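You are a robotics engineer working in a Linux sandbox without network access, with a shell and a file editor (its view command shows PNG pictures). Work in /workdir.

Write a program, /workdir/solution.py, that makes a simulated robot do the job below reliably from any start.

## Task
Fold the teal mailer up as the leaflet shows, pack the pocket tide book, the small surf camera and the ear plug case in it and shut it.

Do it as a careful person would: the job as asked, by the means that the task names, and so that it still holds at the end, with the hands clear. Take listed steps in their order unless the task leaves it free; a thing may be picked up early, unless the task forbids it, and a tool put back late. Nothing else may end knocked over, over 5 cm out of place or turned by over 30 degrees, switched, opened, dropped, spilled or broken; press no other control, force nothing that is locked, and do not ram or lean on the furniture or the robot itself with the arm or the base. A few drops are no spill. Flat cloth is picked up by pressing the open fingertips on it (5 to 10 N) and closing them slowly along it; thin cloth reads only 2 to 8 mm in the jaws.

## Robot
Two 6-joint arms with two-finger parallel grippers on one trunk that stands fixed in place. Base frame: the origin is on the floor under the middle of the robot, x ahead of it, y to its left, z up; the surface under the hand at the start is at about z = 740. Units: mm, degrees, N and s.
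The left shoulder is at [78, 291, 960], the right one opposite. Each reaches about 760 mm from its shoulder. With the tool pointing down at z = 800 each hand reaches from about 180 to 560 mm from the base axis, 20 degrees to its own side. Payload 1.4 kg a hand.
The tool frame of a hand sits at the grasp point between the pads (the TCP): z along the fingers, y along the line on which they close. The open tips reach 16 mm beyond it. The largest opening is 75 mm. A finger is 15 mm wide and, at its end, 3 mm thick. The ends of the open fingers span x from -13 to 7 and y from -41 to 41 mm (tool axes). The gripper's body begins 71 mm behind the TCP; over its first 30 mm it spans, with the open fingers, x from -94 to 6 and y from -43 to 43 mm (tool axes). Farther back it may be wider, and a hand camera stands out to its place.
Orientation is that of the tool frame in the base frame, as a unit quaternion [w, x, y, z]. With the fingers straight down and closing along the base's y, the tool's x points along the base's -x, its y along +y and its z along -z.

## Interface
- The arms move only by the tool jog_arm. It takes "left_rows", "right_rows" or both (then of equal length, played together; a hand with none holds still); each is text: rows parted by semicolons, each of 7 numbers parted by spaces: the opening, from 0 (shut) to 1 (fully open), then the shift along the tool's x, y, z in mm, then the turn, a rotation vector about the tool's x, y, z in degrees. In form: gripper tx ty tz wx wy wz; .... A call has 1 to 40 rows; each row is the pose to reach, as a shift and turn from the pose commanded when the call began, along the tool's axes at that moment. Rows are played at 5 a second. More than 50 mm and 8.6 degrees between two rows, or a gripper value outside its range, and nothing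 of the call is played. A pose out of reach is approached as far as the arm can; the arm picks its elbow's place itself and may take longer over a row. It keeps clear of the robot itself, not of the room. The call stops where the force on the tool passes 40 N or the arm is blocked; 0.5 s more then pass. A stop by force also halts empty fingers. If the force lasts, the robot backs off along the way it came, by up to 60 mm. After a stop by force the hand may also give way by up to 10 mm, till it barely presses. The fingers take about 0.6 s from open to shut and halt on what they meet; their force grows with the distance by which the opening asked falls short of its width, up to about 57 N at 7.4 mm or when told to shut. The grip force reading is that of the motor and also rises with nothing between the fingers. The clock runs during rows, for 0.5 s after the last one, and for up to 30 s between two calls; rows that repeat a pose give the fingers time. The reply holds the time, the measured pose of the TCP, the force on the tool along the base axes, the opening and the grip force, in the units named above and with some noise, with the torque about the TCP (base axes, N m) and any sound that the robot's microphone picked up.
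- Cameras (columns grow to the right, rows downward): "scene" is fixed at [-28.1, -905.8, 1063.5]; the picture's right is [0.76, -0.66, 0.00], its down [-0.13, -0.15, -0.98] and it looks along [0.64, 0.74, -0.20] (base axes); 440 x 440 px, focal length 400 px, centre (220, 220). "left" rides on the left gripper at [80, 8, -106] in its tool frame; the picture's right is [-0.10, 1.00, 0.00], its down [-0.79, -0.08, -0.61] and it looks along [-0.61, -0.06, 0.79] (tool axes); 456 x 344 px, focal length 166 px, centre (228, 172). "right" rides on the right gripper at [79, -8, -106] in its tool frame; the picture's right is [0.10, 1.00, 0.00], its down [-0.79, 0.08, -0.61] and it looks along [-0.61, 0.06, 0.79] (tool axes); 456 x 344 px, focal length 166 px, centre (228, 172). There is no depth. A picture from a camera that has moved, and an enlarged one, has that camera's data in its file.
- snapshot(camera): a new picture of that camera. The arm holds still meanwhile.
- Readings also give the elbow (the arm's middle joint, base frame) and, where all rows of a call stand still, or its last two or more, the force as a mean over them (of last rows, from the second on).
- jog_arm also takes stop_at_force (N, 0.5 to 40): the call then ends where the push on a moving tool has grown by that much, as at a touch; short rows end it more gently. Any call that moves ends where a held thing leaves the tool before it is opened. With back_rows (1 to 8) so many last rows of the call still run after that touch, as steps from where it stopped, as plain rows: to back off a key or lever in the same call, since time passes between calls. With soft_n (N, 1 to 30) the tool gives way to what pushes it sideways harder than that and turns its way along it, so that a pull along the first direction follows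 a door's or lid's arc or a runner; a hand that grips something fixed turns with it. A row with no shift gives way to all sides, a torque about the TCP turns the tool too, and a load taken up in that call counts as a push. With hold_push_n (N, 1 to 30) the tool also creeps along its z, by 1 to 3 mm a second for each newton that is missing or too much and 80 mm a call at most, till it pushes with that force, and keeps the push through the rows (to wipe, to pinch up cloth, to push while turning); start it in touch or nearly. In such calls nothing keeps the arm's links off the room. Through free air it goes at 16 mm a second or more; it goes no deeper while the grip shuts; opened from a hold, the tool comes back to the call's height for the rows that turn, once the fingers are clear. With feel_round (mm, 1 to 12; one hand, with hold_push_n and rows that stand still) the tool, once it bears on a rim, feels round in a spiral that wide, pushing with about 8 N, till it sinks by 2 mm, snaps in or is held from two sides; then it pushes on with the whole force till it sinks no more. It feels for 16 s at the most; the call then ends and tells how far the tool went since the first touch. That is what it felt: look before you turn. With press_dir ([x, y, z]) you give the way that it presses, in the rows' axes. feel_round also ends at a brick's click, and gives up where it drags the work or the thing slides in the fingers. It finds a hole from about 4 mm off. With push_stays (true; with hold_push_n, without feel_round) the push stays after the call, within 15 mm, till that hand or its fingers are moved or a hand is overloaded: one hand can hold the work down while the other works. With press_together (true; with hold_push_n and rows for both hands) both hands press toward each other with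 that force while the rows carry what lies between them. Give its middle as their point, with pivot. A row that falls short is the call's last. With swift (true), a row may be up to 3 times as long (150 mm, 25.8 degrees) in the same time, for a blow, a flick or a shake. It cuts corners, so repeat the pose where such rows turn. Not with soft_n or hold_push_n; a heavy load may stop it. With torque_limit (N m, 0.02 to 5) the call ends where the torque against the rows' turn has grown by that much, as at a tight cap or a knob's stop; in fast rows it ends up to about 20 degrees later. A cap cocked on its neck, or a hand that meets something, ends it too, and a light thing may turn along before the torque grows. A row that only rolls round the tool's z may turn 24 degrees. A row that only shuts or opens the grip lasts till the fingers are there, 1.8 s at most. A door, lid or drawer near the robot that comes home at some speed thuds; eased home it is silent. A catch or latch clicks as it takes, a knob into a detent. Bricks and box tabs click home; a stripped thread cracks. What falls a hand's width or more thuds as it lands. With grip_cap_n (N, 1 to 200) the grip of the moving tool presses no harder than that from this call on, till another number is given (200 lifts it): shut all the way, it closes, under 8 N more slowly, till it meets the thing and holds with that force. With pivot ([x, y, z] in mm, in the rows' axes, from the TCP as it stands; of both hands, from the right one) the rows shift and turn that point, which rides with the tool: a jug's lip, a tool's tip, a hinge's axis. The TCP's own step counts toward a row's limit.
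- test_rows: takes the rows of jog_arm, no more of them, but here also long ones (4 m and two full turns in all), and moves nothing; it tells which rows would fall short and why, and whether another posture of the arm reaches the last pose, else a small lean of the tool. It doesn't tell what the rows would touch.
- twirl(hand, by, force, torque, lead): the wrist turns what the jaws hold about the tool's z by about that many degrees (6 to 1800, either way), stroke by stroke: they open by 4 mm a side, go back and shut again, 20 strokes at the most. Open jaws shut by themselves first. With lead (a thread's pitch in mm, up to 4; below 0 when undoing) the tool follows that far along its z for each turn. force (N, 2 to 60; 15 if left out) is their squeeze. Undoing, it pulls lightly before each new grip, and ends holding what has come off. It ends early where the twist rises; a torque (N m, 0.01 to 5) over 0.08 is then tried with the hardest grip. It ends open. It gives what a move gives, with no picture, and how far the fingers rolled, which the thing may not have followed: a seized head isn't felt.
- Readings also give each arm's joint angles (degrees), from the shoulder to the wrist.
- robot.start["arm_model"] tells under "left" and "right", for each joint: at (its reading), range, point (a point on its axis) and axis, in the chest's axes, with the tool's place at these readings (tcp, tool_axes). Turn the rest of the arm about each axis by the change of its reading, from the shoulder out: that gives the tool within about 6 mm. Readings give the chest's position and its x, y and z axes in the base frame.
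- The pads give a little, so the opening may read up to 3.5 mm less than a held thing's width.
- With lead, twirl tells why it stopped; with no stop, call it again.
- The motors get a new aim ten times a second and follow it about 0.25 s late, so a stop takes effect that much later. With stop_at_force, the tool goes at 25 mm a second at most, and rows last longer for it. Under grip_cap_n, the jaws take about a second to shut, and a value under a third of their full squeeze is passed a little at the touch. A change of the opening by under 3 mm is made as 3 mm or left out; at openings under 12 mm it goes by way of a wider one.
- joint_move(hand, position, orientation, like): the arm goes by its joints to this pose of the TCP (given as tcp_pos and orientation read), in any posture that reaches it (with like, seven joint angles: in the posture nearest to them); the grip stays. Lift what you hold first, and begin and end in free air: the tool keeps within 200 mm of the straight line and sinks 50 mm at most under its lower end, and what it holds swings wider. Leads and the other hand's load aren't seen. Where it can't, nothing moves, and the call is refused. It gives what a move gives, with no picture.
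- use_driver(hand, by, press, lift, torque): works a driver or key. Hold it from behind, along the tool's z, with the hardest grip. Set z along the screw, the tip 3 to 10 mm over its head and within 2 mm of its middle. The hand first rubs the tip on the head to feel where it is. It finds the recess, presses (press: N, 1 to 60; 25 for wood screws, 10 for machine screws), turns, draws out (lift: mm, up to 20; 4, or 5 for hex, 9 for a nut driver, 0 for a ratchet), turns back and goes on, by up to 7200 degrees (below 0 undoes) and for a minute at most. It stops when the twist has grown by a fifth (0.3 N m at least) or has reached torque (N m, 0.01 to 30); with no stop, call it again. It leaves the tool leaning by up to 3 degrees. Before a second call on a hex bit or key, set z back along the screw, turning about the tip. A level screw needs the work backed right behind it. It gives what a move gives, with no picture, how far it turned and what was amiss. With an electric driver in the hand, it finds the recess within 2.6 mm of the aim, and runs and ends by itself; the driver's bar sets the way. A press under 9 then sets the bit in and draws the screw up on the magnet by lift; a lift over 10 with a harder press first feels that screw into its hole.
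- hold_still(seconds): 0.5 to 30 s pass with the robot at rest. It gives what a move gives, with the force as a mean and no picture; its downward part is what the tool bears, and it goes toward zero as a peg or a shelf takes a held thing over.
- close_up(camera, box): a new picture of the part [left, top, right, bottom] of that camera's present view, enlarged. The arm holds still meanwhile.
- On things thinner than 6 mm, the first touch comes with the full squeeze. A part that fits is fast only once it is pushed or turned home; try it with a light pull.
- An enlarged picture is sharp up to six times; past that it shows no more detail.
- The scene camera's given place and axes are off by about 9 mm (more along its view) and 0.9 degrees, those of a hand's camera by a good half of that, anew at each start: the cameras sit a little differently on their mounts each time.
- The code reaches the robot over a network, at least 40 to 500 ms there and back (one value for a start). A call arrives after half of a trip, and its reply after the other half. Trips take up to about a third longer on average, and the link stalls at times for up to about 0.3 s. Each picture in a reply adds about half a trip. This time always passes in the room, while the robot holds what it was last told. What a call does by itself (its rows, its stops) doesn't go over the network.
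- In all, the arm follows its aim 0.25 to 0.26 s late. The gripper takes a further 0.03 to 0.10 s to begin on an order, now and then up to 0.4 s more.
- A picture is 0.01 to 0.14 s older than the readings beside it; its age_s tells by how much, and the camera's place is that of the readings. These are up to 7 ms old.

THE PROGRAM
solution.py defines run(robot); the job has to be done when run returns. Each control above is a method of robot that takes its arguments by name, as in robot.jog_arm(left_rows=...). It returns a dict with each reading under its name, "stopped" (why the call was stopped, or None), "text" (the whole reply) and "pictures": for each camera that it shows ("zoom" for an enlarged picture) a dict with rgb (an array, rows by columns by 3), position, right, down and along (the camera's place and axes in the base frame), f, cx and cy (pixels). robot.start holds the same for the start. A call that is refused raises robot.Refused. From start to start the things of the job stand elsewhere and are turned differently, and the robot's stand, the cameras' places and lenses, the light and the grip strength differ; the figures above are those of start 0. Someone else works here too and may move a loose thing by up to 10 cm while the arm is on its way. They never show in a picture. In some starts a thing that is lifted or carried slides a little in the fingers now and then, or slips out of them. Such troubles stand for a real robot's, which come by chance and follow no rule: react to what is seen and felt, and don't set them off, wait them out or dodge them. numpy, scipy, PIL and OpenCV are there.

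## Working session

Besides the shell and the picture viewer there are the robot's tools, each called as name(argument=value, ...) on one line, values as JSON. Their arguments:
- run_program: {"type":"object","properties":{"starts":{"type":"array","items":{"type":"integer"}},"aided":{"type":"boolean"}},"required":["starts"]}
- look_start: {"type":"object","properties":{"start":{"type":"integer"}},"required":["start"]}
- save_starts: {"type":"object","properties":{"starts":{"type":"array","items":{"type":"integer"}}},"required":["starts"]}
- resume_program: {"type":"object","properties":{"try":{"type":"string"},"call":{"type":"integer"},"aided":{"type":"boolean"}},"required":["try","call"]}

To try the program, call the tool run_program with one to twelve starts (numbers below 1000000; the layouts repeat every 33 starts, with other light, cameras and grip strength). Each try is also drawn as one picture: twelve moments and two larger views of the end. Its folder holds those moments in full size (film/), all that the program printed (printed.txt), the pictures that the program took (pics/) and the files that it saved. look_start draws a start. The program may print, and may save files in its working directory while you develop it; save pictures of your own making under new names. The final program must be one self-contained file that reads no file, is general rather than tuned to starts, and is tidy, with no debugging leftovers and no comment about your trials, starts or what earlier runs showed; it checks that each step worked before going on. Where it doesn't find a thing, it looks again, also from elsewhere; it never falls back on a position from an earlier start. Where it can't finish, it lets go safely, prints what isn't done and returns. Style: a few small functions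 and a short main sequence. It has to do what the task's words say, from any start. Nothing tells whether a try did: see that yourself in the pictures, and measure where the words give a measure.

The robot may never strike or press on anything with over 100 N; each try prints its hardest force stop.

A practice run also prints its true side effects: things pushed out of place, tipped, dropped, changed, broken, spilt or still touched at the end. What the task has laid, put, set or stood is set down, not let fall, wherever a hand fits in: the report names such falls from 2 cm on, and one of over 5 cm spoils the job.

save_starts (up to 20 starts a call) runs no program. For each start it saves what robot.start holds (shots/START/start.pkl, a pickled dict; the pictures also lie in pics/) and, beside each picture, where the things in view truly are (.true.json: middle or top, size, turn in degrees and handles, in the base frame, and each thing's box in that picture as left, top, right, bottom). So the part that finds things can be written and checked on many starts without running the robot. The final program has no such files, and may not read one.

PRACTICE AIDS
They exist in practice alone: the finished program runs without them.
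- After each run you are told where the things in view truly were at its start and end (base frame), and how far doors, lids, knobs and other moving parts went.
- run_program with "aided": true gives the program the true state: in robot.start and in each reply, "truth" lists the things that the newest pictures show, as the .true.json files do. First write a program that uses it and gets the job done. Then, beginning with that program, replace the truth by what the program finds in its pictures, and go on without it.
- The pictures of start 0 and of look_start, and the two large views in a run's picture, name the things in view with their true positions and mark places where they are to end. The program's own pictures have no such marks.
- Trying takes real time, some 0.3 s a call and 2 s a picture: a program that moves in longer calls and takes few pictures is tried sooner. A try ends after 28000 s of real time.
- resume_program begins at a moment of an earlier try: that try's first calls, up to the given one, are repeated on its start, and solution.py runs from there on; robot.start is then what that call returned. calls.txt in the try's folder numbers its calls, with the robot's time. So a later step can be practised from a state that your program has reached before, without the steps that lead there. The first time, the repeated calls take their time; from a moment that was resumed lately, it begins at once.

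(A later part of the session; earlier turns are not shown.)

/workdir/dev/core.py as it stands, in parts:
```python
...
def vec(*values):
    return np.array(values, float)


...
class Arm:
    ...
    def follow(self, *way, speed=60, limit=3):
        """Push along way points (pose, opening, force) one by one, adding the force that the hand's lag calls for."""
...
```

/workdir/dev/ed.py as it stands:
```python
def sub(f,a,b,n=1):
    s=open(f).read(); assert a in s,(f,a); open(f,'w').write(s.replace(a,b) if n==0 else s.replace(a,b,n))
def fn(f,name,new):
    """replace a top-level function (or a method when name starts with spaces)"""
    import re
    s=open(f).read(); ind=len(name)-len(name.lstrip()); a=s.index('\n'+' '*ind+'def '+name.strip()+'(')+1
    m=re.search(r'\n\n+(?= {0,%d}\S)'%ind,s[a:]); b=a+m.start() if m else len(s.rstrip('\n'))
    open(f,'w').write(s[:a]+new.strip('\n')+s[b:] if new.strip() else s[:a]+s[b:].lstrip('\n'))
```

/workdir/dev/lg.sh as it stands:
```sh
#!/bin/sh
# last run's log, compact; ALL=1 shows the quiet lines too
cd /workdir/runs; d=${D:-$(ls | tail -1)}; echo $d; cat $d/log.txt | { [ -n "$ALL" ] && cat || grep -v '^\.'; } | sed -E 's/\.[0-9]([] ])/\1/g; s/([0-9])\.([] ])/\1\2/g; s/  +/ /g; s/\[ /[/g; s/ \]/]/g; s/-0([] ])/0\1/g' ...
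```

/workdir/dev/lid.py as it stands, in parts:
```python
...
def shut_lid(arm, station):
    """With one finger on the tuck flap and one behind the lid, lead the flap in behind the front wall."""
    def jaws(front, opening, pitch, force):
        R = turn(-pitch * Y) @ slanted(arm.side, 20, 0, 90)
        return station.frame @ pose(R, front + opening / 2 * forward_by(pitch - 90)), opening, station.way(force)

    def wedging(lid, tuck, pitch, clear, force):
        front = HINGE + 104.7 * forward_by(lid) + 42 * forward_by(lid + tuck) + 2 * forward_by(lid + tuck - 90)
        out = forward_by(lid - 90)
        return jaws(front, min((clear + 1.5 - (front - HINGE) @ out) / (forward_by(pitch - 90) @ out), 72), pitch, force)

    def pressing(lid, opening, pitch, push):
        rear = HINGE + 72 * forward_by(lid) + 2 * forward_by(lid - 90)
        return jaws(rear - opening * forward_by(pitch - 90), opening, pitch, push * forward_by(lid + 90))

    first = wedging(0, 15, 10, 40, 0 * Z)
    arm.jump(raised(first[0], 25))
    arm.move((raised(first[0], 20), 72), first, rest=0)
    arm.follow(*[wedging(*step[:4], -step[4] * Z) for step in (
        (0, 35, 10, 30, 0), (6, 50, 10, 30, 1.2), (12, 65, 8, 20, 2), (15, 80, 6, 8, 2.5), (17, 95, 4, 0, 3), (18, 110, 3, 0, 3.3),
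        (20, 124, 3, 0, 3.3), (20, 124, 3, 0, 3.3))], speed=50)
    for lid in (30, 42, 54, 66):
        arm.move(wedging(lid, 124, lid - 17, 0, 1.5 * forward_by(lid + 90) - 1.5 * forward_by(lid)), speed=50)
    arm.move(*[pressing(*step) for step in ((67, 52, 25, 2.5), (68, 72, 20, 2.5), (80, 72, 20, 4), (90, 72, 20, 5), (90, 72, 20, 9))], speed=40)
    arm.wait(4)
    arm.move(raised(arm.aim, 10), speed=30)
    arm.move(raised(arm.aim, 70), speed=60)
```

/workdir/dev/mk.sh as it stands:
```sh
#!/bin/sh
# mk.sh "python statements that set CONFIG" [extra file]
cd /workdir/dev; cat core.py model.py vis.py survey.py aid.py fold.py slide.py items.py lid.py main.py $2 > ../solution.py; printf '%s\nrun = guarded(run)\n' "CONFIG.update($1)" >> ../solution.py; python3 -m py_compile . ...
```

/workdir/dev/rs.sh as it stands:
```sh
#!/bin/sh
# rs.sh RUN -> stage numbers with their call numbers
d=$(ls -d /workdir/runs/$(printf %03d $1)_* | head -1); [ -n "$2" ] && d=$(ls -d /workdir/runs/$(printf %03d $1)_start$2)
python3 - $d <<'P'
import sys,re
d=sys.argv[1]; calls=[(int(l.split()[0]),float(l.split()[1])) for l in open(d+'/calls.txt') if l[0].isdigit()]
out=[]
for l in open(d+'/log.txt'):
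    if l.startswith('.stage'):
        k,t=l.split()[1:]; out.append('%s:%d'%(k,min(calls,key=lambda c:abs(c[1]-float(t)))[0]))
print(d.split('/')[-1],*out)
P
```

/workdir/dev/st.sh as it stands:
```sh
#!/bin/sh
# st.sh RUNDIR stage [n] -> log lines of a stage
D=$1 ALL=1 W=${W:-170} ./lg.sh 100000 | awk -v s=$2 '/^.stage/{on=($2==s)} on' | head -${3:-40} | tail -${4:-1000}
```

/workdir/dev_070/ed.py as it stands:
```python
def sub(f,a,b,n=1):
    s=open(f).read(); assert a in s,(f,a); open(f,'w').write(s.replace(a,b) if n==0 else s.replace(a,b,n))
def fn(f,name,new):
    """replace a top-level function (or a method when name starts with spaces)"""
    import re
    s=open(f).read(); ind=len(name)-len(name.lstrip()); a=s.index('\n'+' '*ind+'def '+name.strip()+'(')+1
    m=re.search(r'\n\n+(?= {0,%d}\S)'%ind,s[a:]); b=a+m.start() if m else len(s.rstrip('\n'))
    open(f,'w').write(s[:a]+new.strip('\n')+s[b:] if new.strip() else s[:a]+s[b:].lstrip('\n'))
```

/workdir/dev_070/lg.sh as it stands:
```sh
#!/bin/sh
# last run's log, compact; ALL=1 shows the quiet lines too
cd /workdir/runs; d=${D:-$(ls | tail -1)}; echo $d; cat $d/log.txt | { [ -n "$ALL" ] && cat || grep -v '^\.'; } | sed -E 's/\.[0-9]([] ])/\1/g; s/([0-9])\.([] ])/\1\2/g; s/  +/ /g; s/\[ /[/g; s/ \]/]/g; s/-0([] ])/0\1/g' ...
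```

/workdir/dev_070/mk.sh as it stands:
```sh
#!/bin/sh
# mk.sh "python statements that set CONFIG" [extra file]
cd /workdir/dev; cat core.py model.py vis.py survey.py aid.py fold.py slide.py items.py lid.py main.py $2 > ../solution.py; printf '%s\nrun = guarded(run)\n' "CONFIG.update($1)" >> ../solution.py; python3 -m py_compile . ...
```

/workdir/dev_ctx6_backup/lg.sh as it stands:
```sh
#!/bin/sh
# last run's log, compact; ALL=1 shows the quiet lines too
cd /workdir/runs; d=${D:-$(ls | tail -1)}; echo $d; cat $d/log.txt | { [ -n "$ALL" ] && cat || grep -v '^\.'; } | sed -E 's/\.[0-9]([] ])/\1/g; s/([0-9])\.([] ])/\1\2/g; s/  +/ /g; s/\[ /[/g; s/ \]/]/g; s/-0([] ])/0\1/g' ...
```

```bash
cd /workdir/dev; python3 sm.py 85
```

```text
085_start1 -> folding the lid's right wing t1206 | l3..3 r0..4 | [5 -37 11] 177 0 ; [23 26 12] -9 0 ; [-24 20 15] -94 0
  ?see (440 93 -92) err(-1 -2 -1) Lo90/89 Lt88/37 Li91/76 ba88/88 after folding the left outer wa
  ?see (444 92 -91) err(-1 -2 -0) Ro90/88 Rt89/42 Ri90/101 ba88/90 after folding the left inner wa
  AGAIN shutting the lid | see (475 91 -91) err(3 -1 -0) li53/56 tu45/41
  AGAIN shutting the lid | see (452 87 -95) err(1 -1 -1) li54/55 tu46/45
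  AGAIN shutting the lid | see (454 83 -97) err(0 -1 0) li54/55 tu48/48
  AGAIN shutting the lid | see (455 82 -97) err(0 -0 0) li54/55 tu48/48
  AGAIN shutting the lid | see (455 80 -97) err(0 -0 -0) li54/56 tu46/45
085_start16 -> folding the left ears t793 | l2..4 r3..6 | 
  AGAIN folding the left ears | see (434 92 -92) err(3 -2 0) Lfe92/90 Lbe88/87 fr80/79 ba87/87
  AGAIN folding the left ears | see (440 90 -94) err(2 -2 0) Lfe92/94 Lbe89/89 fr81/80 ba87/87
  AGAIN folding the right ears | see (444 89 -96) err(2 -2 0) Rfe90/91 Rbe90/90 fr82/76 ba87/86
  AGAIN folding the right ears | see (444 89 -96) err(2 -2 0) Rfe90/91 Rbe90/90 fr82/76 ba87/86
  AGAIN folding the right ears | see (445 89 -96) err(1 -2 0) Rfe90/91 Rbe90/90 fr82/75 ba87/86
  AGAIN folding the right ears | see (445 89 -96) err(1 -2 0) Rfe90/91 Rbe90/89 fr82/75 ba87/86
  AGAIN folding the right ears | see (445 89 -96) err(1 -2 0) Rfe90/91 Rbe89/90 fr82/75 ba87/86
085_start2 -> shutting the lid t1317 | l5..5 r4..4 | [-2 -39 11] 1 0 ; [24 26 12] -58 0 ; [-27 25 15] 90 0
  ?see (439 88 -92) err(-2 -1 -0) Lo90/87 Lt82/99 Li98/86 ba88/87 after folding the left outer wa
  ?see (450 83 -90) err(-3 -1 0) Ro90/91 Rt89/101 Ri91/-1 ba88/90 after folding the left inner wa
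  AGAIN folding the lid's right wing | see (454 86 -90) err(-1 -1 0) li-1/-3 tu35/36 Rw87/86
  ?see (454 86 -89) err(-2 1 -0) li92/101 tu88/127 after folding the lid's right w
085_start3 -> folding the lid's right wing t1861 | l5..7 r5..7 | [3 -37 11] 1 0 ; [21 25 12] -45 0 ; [-25 22 15] 90 0
  ?see (433 91 -90) err(1 0 -1) Lfe93/97 Lbe14/17 fr86/75 ba90/90 after turning the mailer t613
  AGAIN folding the left ears | see (433 91 -90) err(1 0 -1) Lfe93/97 Lbe14/17 fr86/75 ba90/90
  ?see (435 91 -91) err(1 0 -1) Lfe93/96 Lbe96/96 fr84/75 ba90/89 after turning the mailer t613
  AGAIN folding the left ears | see (435 91 -91) err(1 0 -1) Lfe93/96 Lbe96/96 fr84/75 ba90/89
  ?see (437 90 -92) err(2 1 -1) Lfe93/97 Lbe96/96 fr86/76 ba90/89 after turning the mailer t613
  ?see (439 90 -92) err(1 0 -1) Rfe93/92 Rbe94/93 fr85/74 ba90/89 after folding the left ears t88
  AGAIN folding the right ears | see (439 90 -92) err(1 0 -1) Rfe93/92 Rbe94/93 fr85/74 ba90/89
  ?see (440 89 -92) err(3 1 -0) Rfe93/96 Rbe94/93 fr86/74 ba90/89 after folding the left ears t88
  AGAIN folding the right ears | see (440 89 -92) err(3 1 -0) Rfe93/96 Rbe94/93 fr86/74 ba90/89
  ?see (443 90 -91) err(3 -0 -1) Rfe93/96 Rbe94/92 fr86/74 ba90/89 after folding the left ears t88
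  AGAIN folding the right ears | see (443 90 -91) err(3 -0 -1) Rfe93/96 Rbe94/92 fr86/74 ba90/89
  ?see (444 89 -90) err(4 1 -1) Rfe93/96 Rbe94/92 fr86/75 ba90/89 after folding the left ears t88
  AGAIN folding the right ears | see (444 89 -90) err(4 1 -1) Rfe93/96 Rbe94/92 fr86/75 ba90/89
  ?see (452 91 -91) err(0 -0 -0) Lo90/89 Lt89/39 Li90/89 ba88/88 after folding the left outer wa
  ?see (458 85 -90) err(-1 0 -1) Ro90/88 Rt90/43 Ri90/91 ba88/89 after folding the left inner wa
  AGAIN shutting the lid | see (495 84 -90) err(2 -1 -0) li54/59 tu42/35
  AGAIN shutting the lid | see (460 84 -88) err(0 0 -1) li54/57 tu41/39
  AGAIN shutting the lid | see (432 74 -96) err(-1 0 -0) li55/58 tu32/31
  AGAIN shutting the lid | see (411 68 -103) err(-1 2 -0) li55/58 tu25/25
  AGAIN shutting the lid | see (411 61 -106) err(1 1 -0) li55/59 tu24/24
085_start4 -> shutting the lid t1594 | l4..5 r4..5 | [1 -36 11] 175 0 ; [16 26 12] -128 0 ; [-26 21 15] 81 0
  AGAIN placing the blank | see (479 47 8) err(2 1 -0)
  AGAIN raising the front wall | see (473 80 13) err(-0 -2 -1) fr76/76 ba80/80
  AGAIN folding the left ears | see (437 92 -92) err(1 -2 -1) Lfe93/95 Lbe89/88 fr82/75 ba87/87
  ?see (441 91 -95) err(1 -3 -0) Lfe93/92 Lbe89/88 fr85/76 ba87/87 after turning the mailer t712
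  AGAIN folding the left ears | see (441 91 -95) err(1 -3 -0) Lfe93/92 Lbe89/88 fr85/76 ba87/87
  ?see (451 93 -100) err(2 -2 -1) Lo90/89 Lt89/16 Li90/88 ba88/88 after folding the left outer wa
  ?see (449 82 -95) err(-1 -1 -0) Ro90/89 Rt89/33 Ri90/109 ba88/89 after folding the left inner wa
  ?see (469 80 -94) err(0 2 -0) li92/103 tu88/126 after folding the lid's right w
```

```bash
cd /workdir/dev; for s in 1 3 2; do echo start $s $(./rs.sh 85 $s | grep -o '20:.*'); W=130 ./st.sh 085_start$s 20 18 | tail -16 | sed 's/^.t[0-9]* //'; done
```

```text
start 1 20:701
l[519 90 955] e[0 0 1] F[9 -4 4] w51
l[509 91 949] e[1 1 0] F[5 -2 2] w54 li2 tu37
l[490 92 939] e[0 1 0] F[4 -2 2] w62 ba91 li8 tu49
l[470 91 923] e[0 0 1] F[5 -2 3] w59 li16 tu62
l[452 92 906] e[-6 0 0] F[2 0 4] w51 li23 tu72
l[443 93 890] e[-11 1 -1] F[-2 0 6] w44 li28 tu84
l[449 93 874] e[-8 1 -5] F[-4 1 4] w44 M(464 81 -93 t0) li34 tu99
l[460 90 870] e[0 -1 0] F[-1 0 6] w37 M(480 78 -93 t0) li37 tu102
l[462 90 869] e[1 -1 -1] F[-3 -1 3] w39 tu106
l[445 89 861] e[-4 -2 -1] F[2 -1 2] w37 li47 tu98
l[433 91 847] e[-5 -1 -2] F[2 -3 1] w38 li58 tu90
l[424 91 831] e[-6 0 -4] F[2 -2 1] w37 li68 tu83
l[420 94 812] e[-5 1 -7] F[-1 0 2] w37 li78 tu81
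l[394 96 798] e[-3 2 4] F[-4 1 15] w72 M(483 78 -93 t0) li87 tu36
l[394 96 798] e[-3 2 4] F[-4 2 15] w72 fr91
l[399 94 807] e[2 1 2] F[2 -2 -2] w72 li84 tu44
start 3 20:907
l[534 82 957] e[0 -1 2] F[2 -1 2] w51
l[520 85 941] e[-2 1 -7] F[-2 1 -2] w55 li4 tu46
l[509 85 943] e[4 0 3] F[5 -1 2] w63 ba91 li8
l[487 85 926] e[2 0 4] F[4 0 2] w59 li15 tu61
l[470 85 909] e[-4 0 2] F[3 0 4] w51 li23 tu71
l[459 87 888] e[-10 1 -3] F[-2 0 5] w45 li31 tu87
l[460 87 876] e[-12 1 -4] F[-7 2 3] w42 li35 tu104
l[476 82 868] e[0 -2 -2] F[0 -1 4] w40 M(485 90 -89 t0) li43 tu96
l[477 83 868] e[1 -2 -3] F[-1 0 4] w40 fr90 tu98
l[458 83 860] e[-6 -2 -2] F[5 -4 2] w40 li53 tu76
l[449 84 847] e[-4 -2 -2] F[2 -1 2] w40 li61 tu74
l[441 85 833] e[-4 -1 -2] F[2 -1 1] w40 li69
l[436 85 814] e[-4 -1 -5] F[1 -1 2] w40 li79 tu71
l[414 89 800] e[1 1 6] F[-6 3 17] w72 li88 tu25
l[414 89 800] e[1 1 6] F[-7 3 16] w72 M(487 91 -89 t0) fr91
l[414 87 805] e[2 0 1] F[-1 1 -2] w72 li86 tu42
start 2 20:727
l[523 85 948] e[-2 1 -6] F[4 -1 1] w51
l[515 84 949] e[1 0 0] F[5 -2 2] w55 li2 tu38
l[495 84 939] e[0 0 0] F[4 -2 3] w62 ba91 li8 tu50
l[476 83 923] e[0 0 1] F[5 -1 3] w59 li16 tu61
l[460 83 907] e[-5 0 0] F[2 -1 4] w51 li23 tu71
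l[453 84 889] e[-7 0 -2] F[-1 1 6] w45 li27 tu89
l[454 85 876] e[-9 1 -4] F[-5 2 4] w42 li31 tu106
l[458 85 869] e[-8 1 -1] F[-2 0 6] w39 M(451 85 -89 t0) li33 tu118
l[459 85 866] e[-7 1 -4] F[-3 0 3] w39 li31 tu122
l[453 83 861] e[-2 0 -1] F[4 -1 2] w40 li34 tu124
l[444 82 850] e[0 0 0] F[4 -2 1] w40 li44
l[436 82 835] e[0 -1 0] F[1 -2 1] w40 li56
l[431 82 819] e[0 -1 0] F[0 -1 3] w40 li67 tu123
l[404 84 792] e[0 1 -1] F[-1 1 12] w72 M(448 86 -89 t0) li92 tu88
l[404 84 792] e[0 1 -1] F[-1 1 12] w72
l[406 80 804] e[3 -2 0] F[0 0 -2] w72
```

```bash
cd /workdir/dev
python3 - <<'E'
from ed import *
sub('lid.py','''    arm.follow(*[wedging(*step[:4], -step[4] * Z) for step in (
        (0, 35, 10, 30, 0), (6, 50, 10, 30, 1.2), (12, 65, 8, 20, 2), (15, 80, 6, 8, 2.5), (17, 95, 4, 0, 3), (18, 110, 3, 0, 3.3),
        (20, 124, 3, 0, 3.3), (20, 124, 3, 0, 3.3))], speed=50)
    for lid in (30, 42, 54, 66):
''','''    arm.follow(*[wedging(*step[:4], step[4] * vec(0.35, 0, -1)) for step in (
        (0, 35, 10, 30, 0), (2, 50, 10, 30, 1.5), (3, 65, 8, 20, 2.5), (4, 80, 6, 8, 3), (5, 95, 2, 0, 3.5), (6, 110, -2, 0, 3.8),
        (8, 124, -5, 0, 3.8), (8, 124, -5, 0, 3.8))], speed=50)
    for lid in (18, 30, 42, 54, 66):
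''')
E
./mk.sh 'resume=("085_start3",20)'
```

```text
(no output)
```

resume_program(try="085_start3", call=907, aided=true)

```text
start 3: the program ran to its end; ended at 1918 s after 32 calls; force stops 0; side effects: none; picture: runs/086_start3/film.png
truly, at the start (base frame, mm): teal mailer middle [395.0, 125.0, 741.0], turned -108.0 degrees; pocket tide book middle [588.0, 416.0, 748.0], turned 66.0 degrees; teal mailer inside top [399.0, 124.0, 743.0], turned -108.0 degrees; small surf camera middle [556.0, -96.0, 752.0], turned 126.0 degrees; ear plug case middle [589.0, 275.0, 749.0], turned -17.0 degrees; teal mailer right front ear middle [281.0, 45.0, 741.0], turned to -0.0 degrees (shut 90.0, open 0.0); teal mailer right wall top middle [347.0, -25.0, 741.0], turned to 0.0 degrees (shut 90.0, open 0.0); teal mailer right inner wall middle [337.0, -57.0, 741.0], turned to 0.0 degrees (shut 90.0, open 0.0); teal mailer right outer wall middle [358.0, 9.0, 741.0], turned to -0.0 degrees (shut 90.0, open 0.0); teal mailer left front ear middle [348.0, 257.0, 741.0], turned to -0.0 degrees (shut 90.0, open 0.0); teal mailer right back ear middle [441.0, -6.0, 741.0], turned to 0.0 degrees (shut 90.0, open 0.0); teal mailer front wall middle [314.0, 151.0, 741.0], turned to 0.0 degrees (shut 90.0, open 0.0); teal mailer left outer wall middle [432.0, 242.0, 741.0], turned to -0.0 degrees (shut 90.0, open 0.0); teal mailer left wall top middle [442.0, 275.0, 741.0], turned to 0.0 degrees (shut 90.0, open 0.0); teal mailer left inner wall middle [453.0, 308.0, 741.0], turned to 0.0 degrees (shut 90.0, open 0.0); teal mailer back wall middle [477.0, 99.0, 741.0], turned to -0.0 degrees (shut 90.0, open 0.0)
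truly, at the end (base frame, mm): teal mailer middle [472.0, 91.0, 741.0], turned -90.0 degrees; teal mailer inside top [476.0, 91.0, 743.0], turned -90.0 degrees; small surf camera middle [446.0, 115.0, 755.0], turned 90.0 degrees; ear plug case middle [492.0, 117.0, 752.0], turned -43.0 degrees; teal mailer left wall top middle [472.0, 179.0, 805.0], turned to 88.1 degrees (shut 90.0, open 0.0); teal mailer left front ear middle [441.0, 179.0, 772.0], turned to 89.5 degrees (shut 90.0, open 0.0); teal mailer left outer wall middle [472.0, 182.0, 773.0], turned to 89.6 degrees (shut 90.0, open 0.0); teal mailer left inner wall middle [472.0, 175.0, 774.0], turned to 91.2 degrees (shut 90.0, open 0.0); teal mailer left lid wing middle [473.0, 168.0, 779.0], turned to 96.6 degrees (shut 90.0, open 0.0); teal mailer left back ear middle [501.0, 179.0, 771.0], turned to 89.5 degrees (shut 90.0, open 0.0); teal mailer front wall middle [418.0, 91.0, 773.0], turned to 89.3 degrees (shut 90.0, open 0.0); teal mailer tuck flap middle [421.0, 91.0, 772.0], turned to 88.1 degrees (shut 90.0, open 0.0); teal mailer lid middle [472.0, 91.0, 802.0], turned to 91.5 degrees (shut 90.0, open 0.0); teal mailer back wall middle [525.0, 92.0, 773.0], turned to 91.0 degrees (shut 90.0, open 0.0)
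truly, parts that move: teal mailer right front ear turns from 90 (shut) to 0 (open) degrees: -0 at the start, -16.9 to 157.2 on the way, 89.5 at the end; teal mailer right wall top turns from 90 (shut) to 0 (open) degrees: 0 at the start, -0.1 to 99.3 on the way, 90.2 at the end; teal mailer right inner wall turns from 90 (shut) to 0 (open) degrees: 0 at the start, -0.1 to 110.9 on the way, 89.2 at the end; teal mailer right outer wall turns from 90 (shut) to 0 (open) degrees: -0 at the start, -0 to 90.5 on the way, 89.6 at the end; teal mailer left front ear turns from 90 (shut) to 0 (open) degrees: -0 at the start, -16.9 to 156 on the way, 89.5 at the end; teal mailer right back ear turns from 90 (shut) to 0 (open) degrees: 0 at the start, -45.6 to 157.7 on the way, 89.5 at the end; teal mailer front wall turns from 90 (shut) to 0 (open) degrees: 0 at the start, 0 to 144 on the way, 89.3 at the end; teal mailer left outer wall turns from 90 (shut) to 0 (open) degrees: -0 at the start, -0 to 90.5 on the way, 89.6 at the end
```

```bash
cd /workdir/dev; ALL=1 W=130 ./lg.sh 200 | head -22 | tail -19 | sed 's/^.t[0-9]* //'
```

```text
l[535 82 956] e[1 -1 1] F[4 -2 2] w51
l[521 85 943] e[-1 1 -5] F[-6 3 -4] w55 li3 tu46
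l[519 84 945] e[5 0 3] F[5 -1 3] w63 tu47
l[508 85 934] e[4 0 4] F[5 -1 4] w59 li8 tu57
l[495 85 922] e[0 0 4] F[4 -1 6] w51 ba91 li12 tu72
l[487 87 907] e[-1 1 3] F[-3 2 5] w44 li16 tu90
l[481 86 889] e[-8 1 -1] F[-10 3 4] w41 li23 tu115
l[474 86 881] e[-16 1 1] F[-7 2 6] w39 li29
l[489 83 875] e[0 -2 -4] F[-6 2 3] w39 M(476 90 -89 t0)
l[476 82 867] e[-1 -3 -4] F[3 0 1] w39 li37
l[465 83 862] e[1 -3 0] F[5 -2 1] w39 fr90 li43 tu109
l[455 83 851] e[1 -3 1] F[4 -2 2] w39 li52 tu106
l[448 83 843] e[3 -3 7] F[1 0 4] w39 li57
l[443 83 823] e[2 -3 2] F[0 -2 3] w38 li71 tu104
l[414 89 794] e[1 1 0] F[-2 1 15] w72 M(472 91 -90 t0) li92 tu88
l[414 89 794] e[1 1 0] F[-2 1 13] w72
l[412 88 803] e[0 0 0] F[-1 0 -2] w72
l[412 88 873] e[0 0 0] F[0 0 -1] w72
r[272 -383 974] e[2 -3 0] F[1 0 0] w0
```

```bash
cd /workdir; ls dev; wc -l dev/*.py
```

```text
aid.py
aid0.py
an1.py
an2.py
an3.py
cal.pkl
core.py
e1.py
e10.py
e11.py
e12.py
e13.py
e14.py
e15.py
e16.py
e17.py
e18.py
e19.py
e2.py
e20.py
e21.py
e22.py
e23.py
e24.py
e25.py
e26.py
e27.py
e28.py
e3.py
e30.py
e31.py
e4.py
e5.py
e6.py
e7.py
e8.py
e9.py
ed.py
edges.json
fit0.py
fold.py
items.py
lg.sh
lib0.py
lid.py
main.py
mk.sh
model.py
off.py
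ov.py
p1.py
p2.py
p3.py
p4.py
rs.sh
sheet.py
slide.py
sm.py
smoke.py
st.sh
survey.py
t1.py
t10.py
t11.py
t12.py
t12b.py
t12c.py
t13.py
t14.py
t14b.py
t14c.py
t15.py
t16.py
t17.py
t18.py
t19.py
t2.py
t20.py
t21.py
t22.py
t23.py
t3.py
t4.py
t5.py
t6.py
t7.py
t8.py
t9.py
u.py
vis.py
x1.py
x2.py
   149 dev/aid.py
    13 dev/aid0.py
    24 dev/an1.py
    18 dev/an2.py
    29 dev/an3.py
   278 dev/core.py
    29 dev/e1.py
    13 dev/e10.py
    36 dev/e11.py
    23 dev/e12.py
    20 dev/e13.py
    27 dev/e14.py
    29 dev/e15.py
    37 dev/e16.py
    13 dev/e17.py
    17 dev/e18.py
    35 dev/e19.py
    18 dev/e2.py
    13 dev/e20.py
    24 dev/e21.py
    18 dev/e22.py
    19 dev/e23.py
    21 dev/e24.py
    11 dev/e25.py
    20 dev/e26.py
    10 dev/e27.py
     4 dev/e28.py
    16 dev/e3.py
    18 dev/e30.py
    22 dev/e31.py
    36 dev/e4.py
    23 dev/e5.py
    29 dev/e6.py
    20 dev/e7.py
    24 dev/e8.py
    32 dev/e9.py
     8 dev/ed.py
    71 dev/fit0.py
   230 dev/fold.py
   118 dev/items.py
    74 dev/lib0.py
    87 dev/lid.py
   278 dev/main.py
    89 dev/model.py
    76 dev/off.py
    29 dev/ov.py
    71 dev/p1.py
    39 dev/p2.py
    75 dev/p3.py
   136 dev/p4.py
    13 dev/sheet.py
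    70 dev/slide.py
    29 dev/sm.py
    39 dev/smoke.py
    81 dev/survey.py
    12 dev/t1.py
    18 dev/t10.py
    25 dev/t11.py
    16 dev/t12.py
    18 dev/t12b.py
    12 dev/t12c.py
    27 dev/t13.py
    17 dev/t14.py
    23 dev/t14b.py
    10 dev/t14c.py
     8 dev/t15.py
     6 dev/t16.py
    16 dev/t17.py
    13 dev/t18.py
    19 dev/t19.py
    16 dev/t2.py
     6 dev/t20.py
    19 dev/t21.py
    11 dev/t22.py
    10 dev/t23.py
    18 dev/t3.py
    10 dev/t4.py
    11 dev/t5.py
    25 dev/t6.py
     8 dev/t7.py
    15 dev/t8.py
    15 dev/t9.py
    14 dev/u.py
   247 dev/vis.py
     8 dev/x1.py
    11 dev/x2.py
  3465 total
```

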